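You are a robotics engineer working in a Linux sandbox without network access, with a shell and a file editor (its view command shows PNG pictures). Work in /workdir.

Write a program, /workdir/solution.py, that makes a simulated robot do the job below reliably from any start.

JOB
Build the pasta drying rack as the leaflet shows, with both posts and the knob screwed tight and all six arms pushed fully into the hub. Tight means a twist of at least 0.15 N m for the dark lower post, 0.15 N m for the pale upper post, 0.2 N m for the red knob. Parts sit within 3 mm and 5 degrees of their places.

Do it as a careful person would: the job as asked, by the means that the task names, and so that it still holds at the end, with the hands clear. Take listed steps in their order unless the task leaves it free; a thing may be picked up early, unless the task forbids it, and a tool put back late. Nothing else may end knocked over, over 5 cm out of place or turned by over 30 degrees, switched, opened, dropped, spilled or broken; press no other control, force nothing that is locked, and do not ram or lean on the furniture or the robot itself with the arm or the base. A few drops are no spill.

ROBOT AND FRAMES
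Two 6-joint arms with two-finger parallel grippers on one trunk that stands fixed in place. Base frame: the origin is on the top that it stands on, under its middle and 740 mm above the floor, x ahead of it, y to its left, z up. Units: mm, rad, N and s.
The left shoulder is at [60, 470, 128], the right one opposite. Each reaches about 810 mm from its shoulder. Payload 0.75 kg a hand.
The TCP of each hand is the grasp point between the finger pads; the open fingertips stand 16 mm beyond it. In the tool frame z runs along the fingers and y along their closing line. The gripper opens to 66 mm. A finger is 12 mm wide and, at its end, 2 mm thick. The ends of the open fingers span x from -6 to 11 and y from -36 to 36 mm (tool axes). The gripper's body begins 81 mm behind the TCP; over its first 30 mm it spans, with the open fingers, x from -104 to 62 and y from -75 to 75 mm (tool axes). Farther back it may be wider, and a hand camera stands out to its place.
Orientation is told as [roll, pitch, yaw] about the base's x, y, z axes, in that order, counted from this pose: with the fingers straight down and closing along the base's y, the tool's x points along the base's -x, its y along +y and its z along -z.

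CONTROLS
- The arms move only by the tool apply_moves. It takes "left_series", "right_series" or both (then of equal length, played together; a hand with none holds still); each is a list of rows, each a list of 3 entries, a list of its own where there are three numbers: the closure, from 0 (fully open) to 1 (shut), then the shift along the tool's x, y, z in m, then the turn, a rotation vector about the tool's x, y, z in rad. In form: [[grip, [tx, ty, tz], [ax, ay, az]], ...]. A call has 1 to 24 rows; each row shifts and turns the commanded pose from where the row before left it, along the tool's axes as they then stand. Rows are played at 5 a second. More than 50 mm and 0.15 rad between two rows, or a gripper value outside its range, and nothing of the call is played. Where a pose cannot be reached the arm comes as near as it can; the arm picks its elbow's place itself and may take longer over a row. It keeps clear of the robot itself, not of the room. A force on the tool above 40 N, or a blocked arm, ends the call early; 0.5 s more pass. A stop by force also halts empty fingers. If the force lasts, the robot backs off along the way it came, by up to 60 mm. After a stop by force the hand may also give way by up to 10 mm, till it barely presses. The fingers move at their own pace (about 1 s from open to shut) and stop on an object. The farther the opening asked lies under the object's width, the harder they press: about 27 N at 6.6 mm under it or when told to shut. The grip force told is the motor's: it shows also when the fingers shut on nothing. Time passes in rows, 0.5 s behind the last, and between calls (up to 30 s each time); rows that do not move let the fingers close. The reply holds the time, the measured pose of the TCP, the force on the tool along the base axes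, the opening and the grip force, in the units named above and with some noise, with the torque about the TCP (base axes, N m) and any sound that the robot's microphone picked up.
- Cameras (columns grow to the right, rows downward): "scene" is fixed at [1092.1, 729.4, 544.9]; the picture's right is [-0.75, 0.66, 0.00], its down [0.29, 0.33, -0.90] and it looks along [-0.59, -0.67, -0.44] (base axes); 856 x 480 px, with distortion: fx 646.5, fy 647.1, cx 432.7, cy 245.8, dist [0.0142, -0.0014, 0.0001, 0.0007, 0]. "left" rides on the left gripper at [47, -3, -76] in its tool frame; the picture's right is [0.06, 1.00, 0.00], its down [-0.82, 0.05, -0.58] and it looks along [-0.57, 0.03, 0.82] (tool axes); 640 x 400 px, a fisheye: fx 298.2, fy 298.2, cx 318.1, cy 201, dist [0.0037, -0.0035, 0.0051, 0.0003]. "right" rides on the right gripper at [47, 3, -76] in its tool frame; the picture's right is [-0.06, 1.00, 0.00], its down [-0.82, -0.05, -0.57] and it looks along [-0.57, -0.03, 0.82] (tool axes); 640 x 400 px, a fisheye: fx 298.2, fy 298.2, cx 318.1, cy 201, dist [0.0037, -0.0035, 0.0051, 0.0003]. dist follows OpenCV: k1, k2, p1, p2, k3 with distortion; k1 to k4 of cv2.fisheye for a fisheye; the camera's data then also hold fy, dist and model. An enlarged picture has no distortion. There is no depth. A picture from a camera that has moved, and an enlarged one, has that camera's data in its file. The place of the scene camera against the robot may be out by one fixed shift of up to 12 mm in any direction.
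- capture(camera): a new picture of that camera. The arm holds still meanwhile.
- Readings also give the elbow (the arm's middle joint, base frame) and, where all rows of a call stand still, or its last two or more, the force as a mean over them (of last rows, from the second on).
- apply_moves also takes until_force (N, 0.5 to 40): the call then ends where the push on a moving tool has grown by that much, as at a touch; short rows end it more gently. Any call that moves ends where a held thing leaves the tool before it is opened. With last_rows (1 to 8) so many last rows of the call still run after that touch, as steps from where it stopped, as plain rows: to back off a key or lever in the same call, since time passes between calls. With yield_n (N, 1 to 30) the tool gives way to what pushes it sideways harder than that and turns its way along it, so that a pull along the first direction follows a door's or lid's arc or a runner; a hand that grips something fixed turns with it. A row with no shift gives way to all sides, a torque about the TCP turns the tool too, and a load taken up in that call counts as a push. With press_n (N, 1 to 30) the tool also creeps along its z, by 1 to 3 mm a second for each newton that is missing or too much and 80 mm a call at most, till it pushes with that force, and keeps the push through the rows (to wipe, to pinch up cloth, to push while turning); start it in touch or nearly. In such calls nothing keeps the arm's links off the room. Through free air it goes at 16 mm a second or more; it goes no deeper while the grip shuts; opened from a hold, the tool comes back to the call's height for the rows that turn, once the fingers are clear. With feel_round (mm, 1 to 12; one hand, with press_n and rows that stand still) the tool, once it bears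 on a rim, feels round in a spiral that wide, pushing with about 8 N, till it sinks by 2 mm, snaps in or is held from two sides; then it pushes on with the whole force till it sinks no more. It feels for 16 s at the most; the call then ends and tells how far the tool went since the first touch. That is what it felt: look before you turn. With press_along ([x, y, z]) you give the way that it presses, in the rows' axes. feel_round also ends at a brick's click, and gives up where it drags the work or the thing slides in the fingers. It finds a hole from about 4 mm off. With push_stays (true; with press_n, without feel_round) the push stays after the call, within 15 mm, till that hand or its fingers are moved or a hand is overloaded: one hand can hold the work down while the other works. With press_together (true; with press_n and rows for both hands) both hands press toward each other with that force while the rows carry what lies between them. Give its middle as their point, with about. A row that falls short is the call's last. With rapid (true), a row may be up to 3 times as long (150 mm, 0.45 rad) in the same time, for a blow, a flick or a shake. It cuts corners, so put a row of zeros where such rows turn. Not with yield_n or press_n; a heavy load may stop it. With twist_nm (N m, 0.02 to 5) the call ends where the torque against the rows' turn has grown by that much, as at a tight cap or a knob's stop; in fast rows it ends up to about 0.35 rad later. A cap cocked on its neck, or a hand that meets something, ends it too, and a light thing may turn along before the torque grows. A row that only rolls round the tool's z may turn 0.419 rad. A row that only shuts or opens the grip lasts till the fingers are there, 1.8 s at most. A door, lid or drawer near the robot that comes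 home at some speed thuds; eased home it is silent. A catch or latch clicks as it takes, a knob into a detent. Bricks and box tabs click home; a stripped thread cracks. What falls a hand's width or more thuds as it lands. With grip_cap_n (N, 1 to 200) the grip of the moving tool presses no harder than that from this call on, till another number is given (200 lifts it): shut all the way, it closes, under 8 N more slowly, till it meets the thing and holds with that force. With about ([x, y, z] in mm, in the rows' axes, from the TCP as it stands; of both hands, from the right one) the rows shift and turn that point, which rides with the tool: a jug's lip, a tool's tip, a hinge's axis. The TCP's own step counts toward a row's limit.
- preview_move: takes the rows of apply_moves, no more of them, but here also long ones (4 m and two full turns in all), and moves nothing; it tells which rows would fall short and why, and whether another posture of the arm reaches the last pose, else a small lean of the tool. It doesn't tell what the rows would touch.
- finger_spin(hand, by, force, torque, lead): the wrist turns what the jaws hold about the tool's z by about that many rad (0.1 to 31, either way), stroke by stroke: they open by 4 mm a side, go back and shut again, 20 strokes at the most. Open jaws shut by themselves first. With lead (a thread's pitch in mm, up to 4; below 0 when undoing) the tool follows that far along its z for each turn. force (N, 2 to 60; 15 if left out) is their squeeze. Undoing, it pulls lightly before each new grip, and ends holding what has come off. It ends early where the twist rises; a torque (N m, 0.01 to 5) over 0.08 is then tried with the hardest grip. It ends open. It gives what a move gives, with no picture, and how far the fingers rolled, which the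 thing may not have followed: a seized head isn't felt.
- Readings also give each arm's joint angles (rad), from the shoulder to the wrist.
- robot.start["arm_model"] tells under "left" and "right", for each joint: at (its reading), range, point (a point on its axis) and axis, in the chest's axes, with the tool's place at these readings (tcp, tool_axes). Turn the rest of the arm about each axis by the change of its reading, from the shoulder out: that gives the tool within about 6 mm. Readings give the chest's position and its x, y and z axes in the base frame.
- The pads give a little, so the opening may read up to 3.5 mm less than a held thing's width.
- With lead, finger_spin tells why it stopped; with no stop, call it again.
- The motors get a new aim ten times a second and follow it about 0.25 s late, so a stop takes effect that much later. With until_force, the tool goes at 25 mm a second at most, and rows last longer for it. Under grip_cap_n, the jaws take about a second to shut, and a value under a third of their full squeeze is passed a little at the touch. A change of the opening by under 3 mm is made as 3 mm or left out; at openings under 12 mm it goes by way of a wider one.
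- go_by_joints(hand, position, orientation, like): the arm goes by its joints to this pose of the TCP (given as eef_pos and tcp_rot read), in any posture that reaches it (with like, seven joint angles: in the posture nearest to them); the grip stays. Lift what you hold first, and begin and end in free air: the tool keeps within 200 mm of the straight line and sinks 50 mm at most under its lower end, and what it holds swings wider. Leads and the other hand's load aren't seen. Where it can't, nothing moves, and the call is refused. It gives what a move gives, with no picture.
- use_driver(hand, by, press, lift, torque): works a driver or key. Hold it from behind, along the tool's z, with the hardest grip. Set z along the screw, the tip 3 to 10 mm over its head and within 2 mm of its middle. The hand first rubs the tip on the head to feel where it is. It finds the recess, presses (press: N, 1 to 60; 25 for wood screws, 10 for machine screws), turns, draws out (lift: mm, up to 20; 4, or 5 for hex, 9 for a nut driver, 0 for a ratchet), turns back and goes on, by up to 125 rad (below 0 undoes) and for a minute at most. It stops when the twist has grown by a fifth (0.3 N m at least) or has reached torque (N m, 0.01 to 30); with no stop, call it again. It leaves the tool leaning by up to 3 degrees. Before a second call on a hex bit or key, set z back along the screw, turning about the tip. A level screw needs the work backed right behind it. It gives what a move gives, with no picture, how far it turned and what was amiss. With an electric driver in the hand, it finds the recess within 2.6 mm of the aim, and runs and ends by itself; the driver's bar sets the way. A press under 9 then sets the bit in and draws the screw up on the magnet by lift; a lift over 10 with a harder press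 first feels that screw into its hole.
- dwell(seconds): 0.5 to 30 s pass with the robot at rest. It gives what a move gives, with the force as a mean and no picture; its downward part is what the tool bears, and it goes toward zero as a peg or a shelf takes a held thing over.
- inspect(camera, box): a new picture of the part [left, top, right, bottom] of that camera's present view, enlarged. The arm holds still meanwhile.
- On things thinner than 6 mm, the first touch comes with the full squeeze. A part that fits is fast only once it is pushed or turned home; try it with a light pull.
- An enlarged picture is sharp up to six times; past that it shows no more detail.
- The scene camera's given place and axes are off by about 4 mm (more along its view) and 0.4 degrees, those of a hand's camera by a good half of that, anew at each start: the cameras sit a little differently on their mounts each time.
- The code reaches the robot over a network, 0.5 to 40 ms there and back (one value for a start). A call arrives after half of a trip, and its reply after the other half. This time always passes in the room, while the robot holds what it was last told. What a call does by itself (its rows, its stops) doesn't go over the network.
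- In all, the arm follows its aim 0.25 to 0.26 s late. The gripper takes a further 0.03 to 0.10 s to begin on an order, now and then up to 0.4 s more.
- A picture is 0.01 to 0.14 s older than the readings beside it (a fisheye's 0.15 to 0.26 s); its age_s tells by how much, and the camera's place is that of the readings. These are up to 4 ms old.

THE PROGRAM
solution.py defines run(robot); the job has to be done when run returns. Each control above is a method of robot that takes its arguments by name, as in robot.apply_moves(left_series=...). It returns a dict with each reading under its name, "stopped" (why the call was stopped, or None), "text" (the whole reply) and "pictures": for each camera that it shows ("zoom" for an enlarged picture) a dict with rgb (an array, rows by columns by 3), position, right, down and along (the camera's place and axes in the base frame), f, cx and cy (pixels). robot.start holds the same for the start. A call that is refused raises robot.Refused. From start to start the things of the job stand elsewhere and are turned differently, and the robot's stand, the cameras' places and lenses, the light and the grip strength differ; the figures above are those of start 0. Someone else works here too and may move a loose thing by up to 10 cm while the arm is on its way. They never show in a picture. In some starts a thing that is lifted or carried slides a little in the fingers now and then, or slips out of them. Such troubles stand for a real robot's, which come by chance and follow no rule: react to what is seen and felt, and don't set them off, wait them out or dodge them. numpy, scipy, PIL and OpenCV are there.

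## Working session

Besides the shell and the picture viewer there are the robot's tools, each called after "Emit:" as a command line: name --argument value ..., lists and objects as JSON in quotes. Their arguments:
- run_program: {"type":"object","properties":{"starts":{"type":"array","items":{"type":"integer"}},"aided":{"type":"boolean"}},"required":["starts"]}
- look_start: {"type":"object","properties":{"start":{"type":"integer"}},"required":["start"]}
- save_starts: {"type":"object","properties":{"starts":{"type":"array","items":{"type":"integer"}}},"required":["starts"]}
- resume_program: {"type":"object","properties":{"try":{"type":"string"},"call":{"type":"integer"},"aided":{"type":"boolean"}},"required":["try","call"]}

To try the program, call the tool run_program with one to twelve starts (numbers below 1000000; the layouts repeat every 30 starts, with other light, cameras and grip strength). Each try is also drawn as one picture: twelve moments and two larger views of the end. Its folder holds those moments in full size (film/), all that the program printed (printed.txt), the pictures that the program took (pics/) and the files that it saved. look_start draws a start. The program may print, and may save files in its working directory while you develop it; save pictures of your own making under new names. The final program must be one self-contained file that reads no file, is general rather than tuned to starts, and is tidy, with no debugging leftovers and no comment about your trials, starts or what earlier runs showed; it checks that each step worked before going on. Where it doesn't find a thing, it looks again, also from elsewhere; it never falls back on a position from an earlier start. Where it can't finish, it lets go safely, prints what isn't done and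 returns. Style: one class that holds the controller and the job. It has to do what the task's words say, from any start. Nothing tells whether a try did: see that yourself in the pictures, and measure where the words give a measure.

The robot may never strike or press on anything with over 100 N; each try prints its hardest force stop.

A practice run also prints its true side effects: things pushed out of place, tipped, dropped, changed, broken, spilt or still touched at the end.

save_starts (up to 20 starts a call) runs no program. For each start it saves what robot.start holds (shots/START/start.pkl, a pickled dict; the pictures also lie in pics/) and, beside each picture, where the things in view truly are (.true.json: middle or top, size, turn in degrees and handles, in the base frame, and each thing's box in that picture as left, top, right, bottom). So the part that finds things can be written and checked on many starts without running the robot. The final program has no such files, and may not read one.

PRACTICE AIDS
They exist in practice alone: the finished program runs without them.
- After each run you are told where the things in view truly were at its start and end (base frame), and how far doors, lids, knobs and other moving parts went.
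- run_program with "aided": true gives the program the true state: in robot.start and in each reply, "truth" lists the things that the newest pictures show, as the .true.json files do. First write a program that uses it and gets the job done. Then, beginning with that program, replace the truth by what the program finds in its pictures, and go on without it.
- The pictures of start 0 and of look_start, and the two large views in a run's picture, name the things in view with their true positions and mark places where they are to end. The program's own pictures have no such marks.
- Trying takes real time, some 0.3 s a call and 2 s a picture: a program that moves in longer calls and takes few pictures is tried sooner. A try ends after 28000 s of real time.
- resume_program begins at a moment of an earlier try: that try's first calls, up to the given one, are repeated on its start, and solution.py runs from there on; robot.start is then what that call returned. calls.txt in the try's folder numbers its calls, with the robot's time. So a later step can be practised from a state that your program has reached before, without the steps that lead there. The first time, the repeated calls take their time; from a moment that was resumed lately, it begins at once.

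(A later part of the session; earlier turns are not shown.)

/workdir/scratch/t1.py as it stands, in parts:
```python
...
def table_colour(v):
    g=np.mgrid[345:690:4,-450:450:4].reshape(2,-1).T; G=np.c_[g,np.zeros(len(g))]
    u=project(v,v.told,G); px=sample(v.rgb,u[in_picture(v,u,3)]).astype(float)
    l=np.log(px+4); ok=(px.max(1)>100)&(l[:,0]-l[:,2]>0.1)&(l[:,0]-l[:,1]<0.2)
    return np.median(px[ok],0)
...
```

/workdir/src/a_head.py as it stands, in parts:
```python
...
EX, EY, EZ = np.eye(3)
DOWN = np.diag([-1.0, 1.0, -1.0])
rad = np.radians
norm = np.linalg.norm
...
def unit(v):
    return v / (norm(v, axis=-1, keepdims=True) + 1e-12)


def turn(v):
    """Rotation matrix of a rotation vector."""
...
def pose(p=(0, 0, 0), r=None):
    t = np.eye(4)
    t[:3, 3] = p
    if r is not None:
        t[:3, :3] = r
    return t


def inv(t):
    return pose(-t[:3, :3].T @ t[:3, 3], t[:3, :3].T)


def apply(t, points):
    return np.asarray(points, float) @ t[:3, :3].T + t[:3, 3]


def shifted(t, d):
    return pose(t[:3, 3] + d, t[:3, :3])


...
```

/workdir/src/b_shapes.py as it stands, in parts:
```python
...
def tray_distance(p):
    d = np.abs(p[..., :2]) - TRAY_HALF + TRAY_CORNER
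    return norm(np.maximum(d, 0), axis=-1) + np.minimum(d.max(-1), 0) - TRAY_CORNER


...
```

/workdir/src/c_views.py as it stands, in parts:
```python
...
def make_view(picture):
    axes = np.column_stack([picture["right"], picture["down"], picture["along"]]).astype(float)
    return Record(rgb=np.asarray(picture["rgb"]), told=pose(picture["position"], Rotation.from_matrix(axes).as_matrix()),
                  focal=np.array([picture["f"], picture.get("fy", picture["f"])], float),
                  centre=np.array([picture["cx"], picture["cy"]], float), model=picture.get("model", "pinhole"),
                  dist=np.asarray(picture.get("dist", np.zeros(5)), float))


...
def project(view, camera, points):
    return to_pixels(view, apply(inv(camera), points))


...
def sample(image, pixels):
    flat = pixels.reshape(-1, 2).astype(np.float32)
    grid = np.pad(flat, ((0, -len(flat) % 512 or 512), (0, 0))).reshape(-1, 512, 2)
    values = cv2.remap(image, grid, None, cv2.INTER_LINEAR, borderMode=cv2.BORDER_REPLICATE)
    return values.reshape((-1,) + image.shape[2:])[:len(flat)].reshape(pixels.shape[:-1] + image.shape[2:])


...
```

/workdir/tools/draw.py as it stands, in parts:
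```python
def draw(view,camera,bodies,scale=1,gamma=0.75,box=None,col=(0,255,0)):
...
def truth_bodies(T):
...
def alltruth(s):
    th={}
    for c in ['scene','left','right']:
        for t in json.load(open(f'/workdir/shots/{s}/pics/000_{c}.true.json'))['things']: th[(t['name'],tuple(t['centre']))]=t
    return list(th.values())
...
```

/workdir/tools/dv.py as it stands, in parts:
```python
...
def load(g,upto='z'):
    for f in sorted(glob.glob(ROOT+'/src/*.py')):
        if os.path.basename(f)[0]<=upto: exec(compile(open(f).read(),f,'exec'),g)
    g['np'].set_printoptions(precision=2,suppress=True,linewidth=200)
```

View /workdir/start0/pics/000_scene.png

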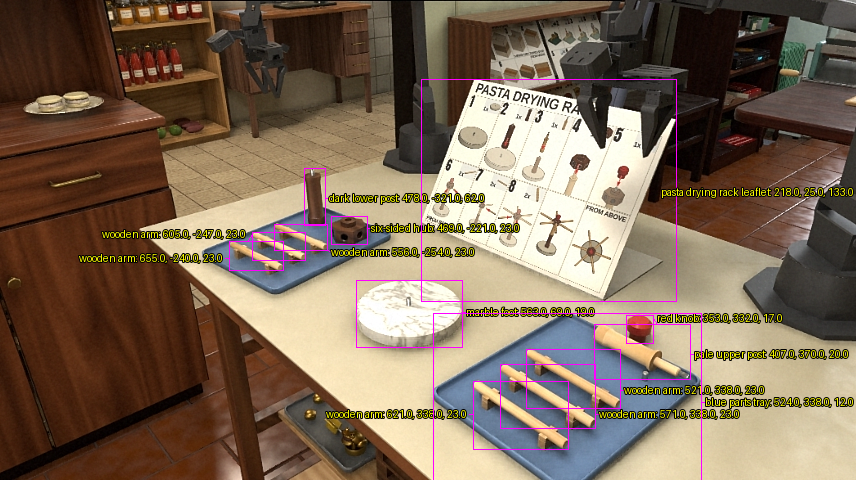

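View /workdir/scratch/a.jpg

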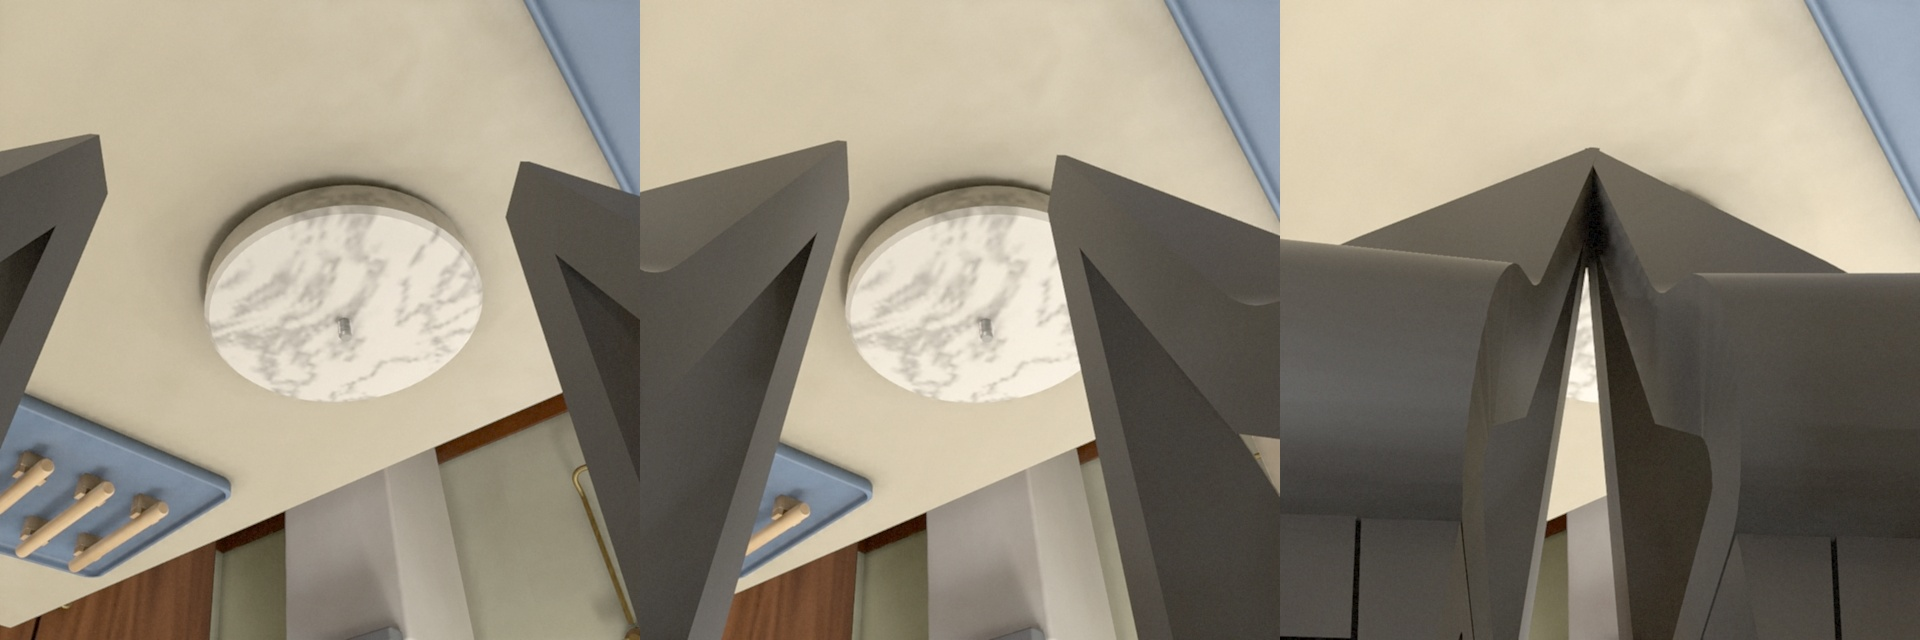

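```bash
cd /workdir; cat exp/e3.py; cat scratch/t1.py; ls scratch runs; python3 -c "
import json
d=json.load(open('shots/0/pics/000_scene.true.json'))
print(d.keys())
for t in d['things']: print({k:v for k,v in t.items() if k!='box'})
"
```

```text
KEEP_PICS=True
def main(robot):
    c=RackBuilder(robot); rng=np.random.default_rng(0)
    for a in c.arms: say(a, a.read-forward(a,a.q))
    def qof(a,p,ya=0,pi=0,ro=0):
        q,m=inverse(a,pose([p[0],a.side*p[1],p[2]],turn(EZ*rad(ya*a.side))@turn(EY*rad(pi))@turn(EX*rad(ro*a.side))@DOWN)); assert m>4,(p,m); return q
    c.play([(a,c.paced(a,[qof(a,[400,330,260])])) for a in c.arms])
    c.play([(a,c.paced(a,[qof(a,[380,170,200],-40,-10)])) if a is c.left else (a,c.paced(a,[qof(a,[400,330,260])])) for a in c.arms])
    for g in (0,0.5,1,0):
        c.left.grip=g; c.play([(c.left,[c.left.aim])]); c.call('capture',camera='left'); c.call('inspect',camera='left',box=[190,80,450,340]); say(g,c.left.opening,c.left.squeeze)
    for P in ([400,330,260],[330,420,180],[480,300,170],[560,330,160],[440,170,270],[520,160,240,-40,-30],[560,130,200,-40,-45]):
        Q=[qof(a,P[:3],*P[3:]) for a in c.arms]
        c.play([(a,c.paced(a,[q])) for a,q in zip(c.arms,Q)])
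        for k in range(10):
            d=rad(rng.choice([-1,1],6)*np.r_[1,2,1.5,1,1,1]*(1 if k<6 else 0.4))
            if k==5: c.call('dwell',seconds=2)
            c.play([(a,c.paced(a,[q+d])) for a,q in zip(c.arms,Q)])
    say(c.reply['text'])
    a=c.left; T=forward(a,qof(a,[400,330,260]))
    r=c.call('go_by_joints',hand='left',position=T[:3,3].tolist(),orientation=[0,0,0]); say(r['text'])
import sys; sys.path.insert(0,'tools'); import dv; dv.load(globals()); exec(open('tools/draw.py').read())
import time
def table_colour(v):
    g=np.mgrid[345:690:4,-450:450:4].reshape(2,-1).T; G=np.c_[g,np.zeros(len(g))]
    u=project(v,v.told,G); px=sample(v.rgb,u[in_picture(v,u,3)]).astype(float)
    l=np.log(px+4); ok=(px.max(1)>100)&(l[:,0]-l[:,2]>0.1)&(l[:,0]-l[:,1]<0.2)
    return np.median(px[ok],0)
if __name__=='__main__':
  ims=[]
  for s in (0,1,7):
    L=pickle.load(open(f'runs/005_start{s}/log.pkl','rb'))
    tab=table_colour(make_view(L[0]['pics']['scene']))
    z=[read_picture(make_view(l['pics']['zoom']),tab) for l in L if 'zoom' in l['pics']][:7]
    cam=link(z[0].told,12,0.4)
    for v in z: v.links=[cam]; v.search=0.02
    B=[model(b.kind,link(b.at,0.4,(0,0,0) if b.kind in('foot','dark','knob','pale') else (0,0,0.4) if b.kind!='arm' else (0.4,0,0))) for b in truth_bodies(alltruth(s))]
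    t=time.time(); M=fit(z,B); print('t',time.time()-t,'cam',cam.at[:3,3]-cam.prior[:3,3],np.degrees(rotvec(inv(cam.prior)@cam.at)))
    for b in B: print(b.kind,b.at[:3,3]-b.links[0].prior[:3,3],list(b.support.values()))
    if s==0: ims=[draw(v,cam.at,B) for v in z]
  cv2.imwrite('scratch/a.jpg',np.vstack([np.hstack([ims[0],ims[1]]),np.hstack([ims[2],ims[5]])]),[1,90])
runs:
002_start1
003_start0
004_start0
005_start0
005_start1
005_start7
006_start0
006_start2

scratch:
a.jpg
a1.py
a2.py
b.jpg
cal.pkl
col.py
m0.jpg
m1.jpg
meas.py
t1.py
t2.py
t3.py
t4.py
t5.py
t6.py
t7.py
dict_keys(['time_s', 'things'])
{'name': 'marble foot', 'centre': [563.0, 69.0, 19.0], 'size': [160.0, 160.0, 37.0], 'yaw': -149.0, 'tilt': 0, 'foot_top_z': [0.0, 37.0]}
{'name': 'six-sided hub', 'centre': [469.0, -221.0, 23.0], 'size': [60.0, 69.0, 36.0], 'yaw': 98.0, 'tilt': 0, 'foot_top_z': [5.0, 41.0]}
{'name': 'wooden arm', 'centre': [521.0, 338.0, 23.0], 'size': [140.0, 12.0, 12.0], 'yaw': 90.0, 'tilt': 11, 'foot_top_z': [16.0, 30.0]}
{'name': 'wooden arm', 'centre': [556.0, -254.0, 23.0], 'size': [140.0, 12.0, 12.0], 'yaw': 98.0, 'tilt': 11, 'foot_top_z': [16.0, 30.0]}
{'name': 'wooden arm', 'centre': [571.0, 338.0, 23.0], 'size': [140.0, 12.0, 12.0], 'yaw': 90.0, 'tilt': 11, 'foot_top_z': [16.0, 30.0]}
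{'name': 'wooden arm', 'centre': [605.0, -247.0, 23.0], 'size': [140.0, 12.0, 12.0], 'yaw': 98.0, 'tilt': 11, 'foot_top_z': [16.0, 30.0]}
{'name': 'wooden arm', 'centre': [621.0, 338.0, 23.0], 'size': [140.0, 12.0, 12.0], 'yaw': 90.0, 'tilt': 11, 'foot_top_z': [16.0, 30.0]}
{'name': 'wooden arm', 'centre': [655.0, -240.0, 23.0], 'size': [140.0, 12.0, 12.0], 'yaw': 98.0, 'tilt': 11, 'foot_top_z': [16.0, 30.0]}
{'name': 'dark lower post', 'centre': [478.0, -321.0, 62.0], 'size': [34.0, 34.0, 113.0], 'yaw': 98.0, 'tilt': 0, 'foot_top_z': [5.0, 118.0]}
{'name': 'pale upper post', 'centre': [407.0, 370.0, 20.0], 'size': [30.0, 30.0, 137.0], 'yaw': -91.0, 'tilt': 89, 'foot_top_z': [4.0, 36.0]}
{'name': 'red knob', 'centre': [353.0, 332.0, 17.0], 'size': [34.0, 34.0, 33.0], 'yaw': -30.0, 'tilt': 0, 'foot_top_z': [0.0, 33.0]}
{'name': 'pasta drying rack leaflet', 'centre': [218.0, 25.0, 133.0], 'size': [420.0, 193.0, 265.0], 'yaw': 93.0, 'tilt': 0, 'foot_top_z': [0.0, 265.0]}
{'name': 'blue parts tray', 'centre': [524.0, 338.0, 12.0], 'size': [220.0, 280.0, 23.0], 'yaw': 90.0, 'tilt': 0, 'foot_top_z': [0.0, 23.0]}
```

```bash
cd /workdir; cat > scratch/room.py <<'E'
import sys; sys.path.insert(0,'tools'); import dv; dv.load(globals()); exec(open('tools/draw.py').read())
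for s in range(20):
    T=alltruth(s); B=truth_bodies(T)
    g=np.mgrid[250:700:2,-400:400:2].reshape(2,-1).T; G=np.c_[g,np.zeros(len(g))]
    d=np.full(len(g),1e3); dl=d.copy()
    for t in T:
        c=np.array(t['centre']); 
        if 'leaflet' in t['name']:
            p=(G-c)@turn(EZ*rad(t['yaw'])); e=np.abs(p[:,:2])-np.array(t['size'][:2])/2
            d=np.minimum(d,norm(np.maximum(e,0),axis=1)); L=t
        if 'knob' in t['name']: dl=np.minimum(dl,norm(g-c[:2],axis=1)-17); K=c
        if 'pale' in t['name']: dl=np.minimum(dl,norm(g-c[:2],axis=1)-(70 if t['tilt']>20 else 15)); P=c; pt=t['tilt']
        if 'foot' in t['name']: F=c
    for b in B:
        if b.kind=='tray': d=np.minimum(d,tray_distance(apply(inv(b.at),G)))
    out=[]
    for side in (1,-1):
      for dd in (d,np.minimum(d,dl)):
        ok=(dd>88)&(np.abs(g[:,1])<260)&(g[:,0]>300); r=norm(g-[60,470*side],axis=1); i=np.where(ok,r,1e4).argmin(); out.append('%3d %s'%(r[i],g[i]))
    print(s,'foot',F[:2],'| L',out[0],'loose',out[1],'| R',out[2],'| pale',P[:2],pt,'knob',K[:2],sum(b.kind=='tray' for b in B))
E
python3 scratch/room.py
```

```text
0 foot [563.  69.] | L 472 [398 140] loose 472 [398 140] | R 372 [ 366 -258] | pale [407. 370.] 89 knob [353. 332.] 1
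1 foot [526.  14.] | L 542 [410  56] loose 542 [410  56] | R 454 [ 388 -156] | pale [461. 330.] 89 knob [361. 340.] 2
2 foot [539.  67.] | L 420 [376 192] loose 420 [376 192] | R 512 [372 -64] | pale [677. 430.] 89 knob [676. 314.] 2
3 foot [577.  75.] | L 453 [424 200] loose 453 [424 200] | R 520 [388 -66] | pale [479. 451.] 89 knob [367. 381.] 2
4 foot [474. -37.] | L 539 [422  70] loose 539 [422  70] | R 495 [ 426 -136] | pale [335. 314.] 87 knob [450. 347.] 2
5 foot [557.  98.] | L 452 [400 172] loose 452 [400 172] | R 530 [410 -72] | pale [680. 333.] 89 knob [386. 348.] 2
6 foot [495. -66.] | L 321 [302 258] loose 536 [402  56] | R 452 [ 380 -150] | pale [425. 234.] 89 knob [364. 336.] 2
7 foot [624. -35.] | L 484 [358  88] loose 484 [358  88] | R 452 [ 386 -156] | pale [379. 346.] 0 knob [385. 236.] 2
8 foot [462.  71.] | L 379 [302 178] loose 379 [302 178] | R 409 [ 302 -140] | pale [427. 411.] 89 knob [420. 317.] 2
9 foot [520. -17.] | L 321 [302 258] loose 479 [482 242] | R 321 [ 302 -258] | pale [340. 171.] 89 knob [429. 334.] 1
10 foot [478.  89.] | L 321 [302 258] loose 321 [302 258] | R 391 [ 302 -162] | pale [478. 322.] 89 knob [358. 407.] 2
11 foot [567.  44.] | L 321 [302 258] loose 422 [302 124] | R 393 [ 302 -160] | pale [354. 275.] 89 knob [679. 380.] 1
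12 foot [517.  56.] | L 424 [364 174] loose 424 [364 174] | R 526 [398 -66] | pale [481. 406.] 89 knob [459. 312.] 2
13 foot [483. 112.] | L 428 [360 164] loose 428 [360 164] | R 321 [ 302 -258] | pale [433. 446.] 0 knob [300. 396.] 2
14 foot [568.  54.] | L 530 [440 100] loose 530 [440 100] | R 377 [ 372 -258] | pale [353. 449.] 89 knob [353. 339.] 1
15 foot [396. -67.] | L 571 [370 -10] loose 571 [370 -10] | R 454 [ 376 -144] | pale [408. 275.] 89 knob [301. 235.] 2
16 foot [504.  34.] | L 410 [366 196] loose 410 [366 196] | R 541 [406 -54] | pale [470. 430.] 0 knob [467. 329.] 2
17 foot [555. 107.] | L 321 [302 258] loose 349 [302 218] | R 321 [ 302 -258] | pale [347. 371.] 89 knob [488. 346.] 0
18 foot [492.  48.] | L 468 [350 102] loose 468 [350 102] | R 447 [ 342 -122] | pale [395. 282.] 89 knob [630. 348.] 2
19 foot [559.  47.] | L 485 [428 154] loose 485 [428 154] | R 382 [ 378 -258] | pale [419. 377.] 89 knob [487. 333.] 1
```

```bash
cd /workdir; cat > scratch/f1.py <<'E'
import sys; sys.path.insert(0,'tools'); import dv; dv.load(globals())
from scipy.optimize import least_squares
for s in (0,2):
    L=pickle.load(open(f'runs/006_start{s}/log.pkl','rb')) if 0 else __import__('pickle').load(open(f'runs/006_start{s}/log.pkl','rb'))
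    Z=[]
    for l in L:
        if 'left_opening' in l: op=l['left_opening']; T=pose(l['left_eef_pos'],Rotation.from_euler('xyz',l['left_tcp_rot']).as_matrix()@DOWN)
        if l.get('pics') and 'zoom' in l['pics']: v=make_view(l['pics']['zoom']); Z.append((op,v,inv(T)@v.told))
    print([z[0] for z in Z]); print(Z[0][2]); print(Z[0][1].focal,Z[0][1].centre)
    def back(k,px,y):
        op,v,M=Z[k]; d=M[:3,:3]@np.r_[(np.array(px)-v.centre)/v.focal,1]; return M[:3,3]+d*(y*op/2-M[1,3])/d[1]
    if s==0:
        for px,y in (((99,135),-1),((107,192),-1),((0,440),-1),((521,162),1),((506,217),1),((640,597),1)): print(0,px,back(0,px,y))
        for px,y in (((846-640,141),-1),((849-640,200),-1),((719-640,639),-1),((1057-640,156),1),((1049-640,214),1),((1129-640,639),1)): print(1,px,back(1,px,y))
    ims=[cv2.resize(z[1].rgb[100:260,x0:x0+160,::-1],None,fx=3,fy=3,interpolation=cv2.INTER_CUBIC) for z,x0 in ((Z[0],0),(Z[0],480),(Z[1],100),(Z[1],380))]
    cv2.imwrite(f'scratch/f{s}.jpg',(255*(np.hstack(ims)/255)**0.7).astype('u1'))
E
python3 scratch/f1.py
```

```text
[65.9, 32.9, 0.0, 65.9]
[[  0.06  -0.82  -0.57  46.39]
 [  1.     0.05   0.03  -2.34]
 [  0.    -0.58   0.82 -76.53]
 [  0.     0.     0.     1.  ]]
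[632.7 632.7] [314.4 294.5]
0 (99, 135) [  8.94 -32.95  16.15]
0 (107, 192) [ -0.61 -32.95  16.18]
0 (0, 440) [ -7.54 -32.95 -29.87]
0 (521, 162) [ 7.77 32.95 18.15]
0 (506, 217) [-2.21 32.95 18.33]
0 (640, 597) [-11.11  32.95 -43.02]
1 (206, 141) [  9.85 -16.45  14.  ]
1 (209, 200) [ -0.27 -16.45  14.72]
1 (79, 639) [ -0.57 -16.45 -53.71]
1 (417, 156) [ 7.17 16.45 19.47]
1 (409, 214) [-2.63 16.45 18.21]
1 (489, 639) [ -9.87  16.45 -48.15]
[66.0, 33.0, 0.0, 66.0]
[[  0.06  -0.82  -0.57  47.4 ]
 [  1.     0.05   0.04  -3.17]
 [ -0.    -0.58   0.82 -76.44]
 [  0.     0.     0.     1.  ]]
[632.7 632.7] [314.4 294.5]
```

View /workdir/scratch/f0.jpg

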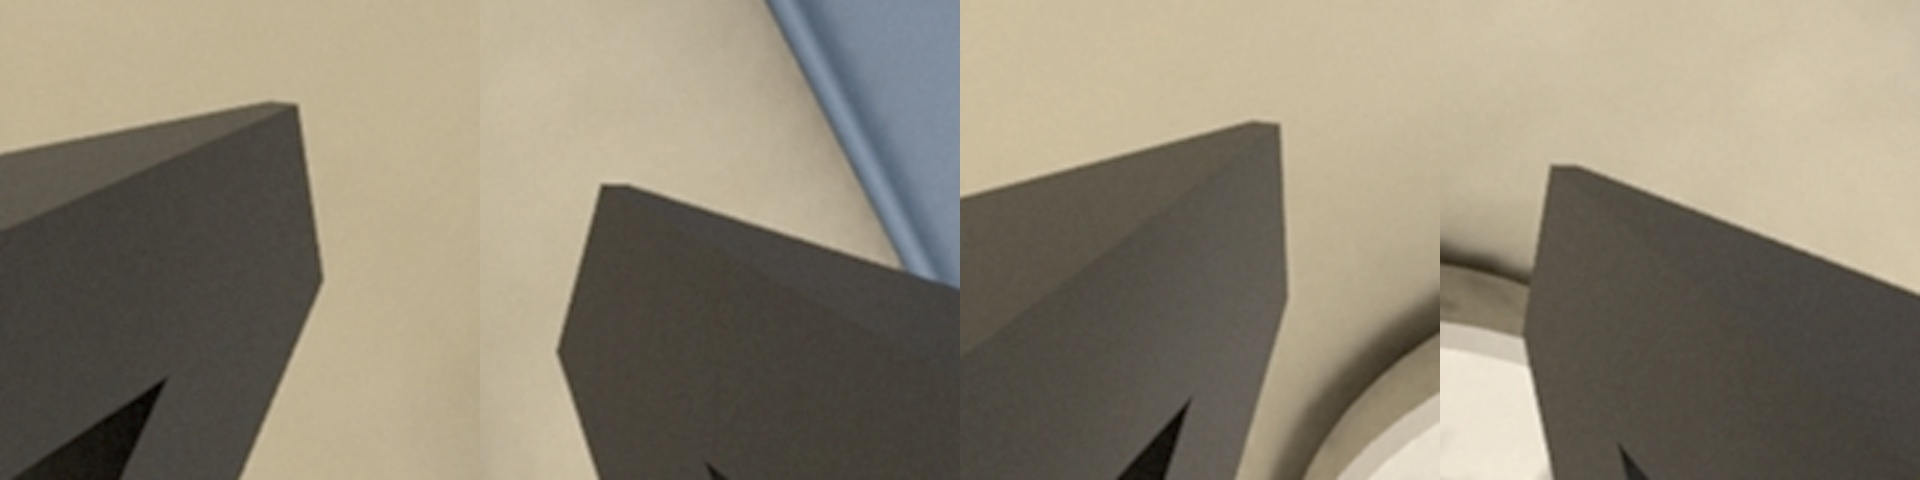

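```bash
cd /workdir; cat > scratch/f2.py <<'E'
exec(open('scratch/f1.py').read().replace('(0,2)','(0,)').split('    def back')[0].replace('print','(lambda *a:0)'))
obs=[(0,-1,dict(A=(90,133.3),B=(99,134.3),C=(107.3,192.7)),[(-.3,151.3)],[(79.7,259.7),(0,440)]),
(0,1,dict(B=(520.3,161),A=(529.3,161.3),C=(505.3,216.7)),[(639.7,196)],[(519.7,259.7),(640,597)]),
(1,-1,dict(A=(198,139.7),B=(206.3,140.7),C=(209,199)),[(99.7,165.7),(0,192)],[(192,259.7),(79,639)]),
(1,1,dict(B=(416.7,154.3),A=(425,154.7),C=(407.3,210)),[(539.7,198.3)],[(417,259.7),(489,639)])]
def res(p):
    r=[]; P=dict(A=p[0:3],B=p[3:6],C=p[6:9]); E=np.r_[p[9:11],0]; D=np.r_[p[11:13],-40]
    for k,sg,pts,es,ds in obs:
        op,v,M=Z[k]; M=shifted(M,[0,p[13],0])@pose(r=turn(p[14:17]))
        f=lambda X: project(v,M,(X+[0,op/2,0])*[1,sg,1])
        for n,u in pts.items(): r+=list(f(P[n])-u)
        for a,b,us in ((P['A'],E,es),(P['C'],D,ds)):
            a,b=f(a),f(b); t=unit(b-a)
            for u in us: r.append(t[0]*(u[1]-a[1])-t[1]*(u[0]-a[0]))
    return np.r_[r,p[14:17]/0.004*0.4]
s=least_squares(res,[8,1.5,17,8,0,17,-1,0,17,15,10,-10,0,0,0,0,0]); print(s.x,np.abs(s.fun).max())
E
python3 scratch/f2.py
```

```text
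[  8.73   1.19  16.96   8.42   0.01  17.57  -1.91   0.05  18.31  11.93   9.17 -15.61   3.3    1.49   0.    -0.01  -0.  ] 4.707718451775577
```

```bash
cd /workdir; sed -i 's/\[(79.7,259.7),(0,440)\]/[(79.7,259.7)]/; s/\[(519.7,259.7),(640,597)\]/[(519.7,259.7)]/; s/\[(192,259.7),(79,639)\]/[(192,259.7)]/; s/\[(417,259.7),(489,639)\]/[(417,259.7)]/; s/D=np.r_\[p\[11:13\],-40\]/D=np.r_[p[11:13],0]/' scratch/f2.py; python3 scratch/f2.py
cat > scratch/x1.py <<'E'
exec(open('scratch/t1.py').read().split("if __name__")[0])
for s in (0,1,7):
    L=pickle.load(open(f'runs/005_start{s}/log.pkl','rb'))
    for cam in ('left','right','scene'):
        print(s,cam,[table_colour(make_view(l['pics'][cam])).astype(int).tolist() for l in L if cam in (l.get('pics') or {})][:9])
L=pickle.load(open(f'runs/006_start0/log.pkl','rb'))
for l in L:
    for k,p in (l.get('pics') or {}).items():
        v=make_view(p); print(k,sample(v.rgb,project(v,v.told,np.array([[430,150.,0],[440,140,0]]))).tolist(),end=' ')
E
python3 scratch/x1.py
```

```text
[ 8.66  1.2  16.94  8.37  0.02 17.54 -1.38 -0.11 17.22 11.96  8.89 -7.28  1.33  0.75  0.   -0.   -0.  ] 0.7556238412326266
0 left [[216, 195, 155], [211, 191, 151], [193, 175, 138], [215, 195, 155], [219, 199, 158], [213, 193, 154], [210, 190, 152], [213, 193, 153], [206, 187, 149]]
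0 right [[195, 179, 146], [196, 180, 145], [195, 178, 143], [187, 172, 138], [202, 185, 149], [187, 172, 139], [192, 175, 141], [180, 165, 133], [183, 167, 133]]
0 scene [[219, 201, 163]]
1 left [[179, 161, 131], [195, 176, 143], [204, 185, 151], [207, 189, 156], [201, 182, 149], [215, 195, 159], [203, 184, 150], [205, 185, 151], [194, 178, 145]]
1 right [[174, 160, 132], [178, 163, 133], [180, 165, 135], [191, 176, 144], [186, 171, 141], [181, 167, 137], [177, 163, 133], [173, 159, 130], [165, 151, 122]]
1 scene [[196, 179, 142]]
7 left [[196, 178, 144], [185, 168, 134], [197, 178, 142], [201, 183, 146], [204, 185, 148], [208, 188, 150], [201, 181, 145], [203, 183, 147], [200, 181, 146]]
7 right [[210, 195, 162], [226, 209, 177], [216, 201, 170], [217, 201, 170], [242, 224, 191], [232, 215, 183], [218, 202, 172], [232, 215, 182], [229, 213, 181]]
7 scene [[192, 175, 144]]
left [[196, 179, 145], [196, 179, 145]] zoom [[178, 162, 131], [176, 161, 130]] left [[225, 206, 168], [226, 206, 166]] zoom [[195, 178, 145], [188, 171, 139]] left [[213, 195, 158], [213, 195, 156]] zoom [[216, 196, 161], [211, 192, 156]] left [[189, 171, 139], [188, 171, 138]] zoom [[205, 187, 151], [203, 185, 150]] 
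```

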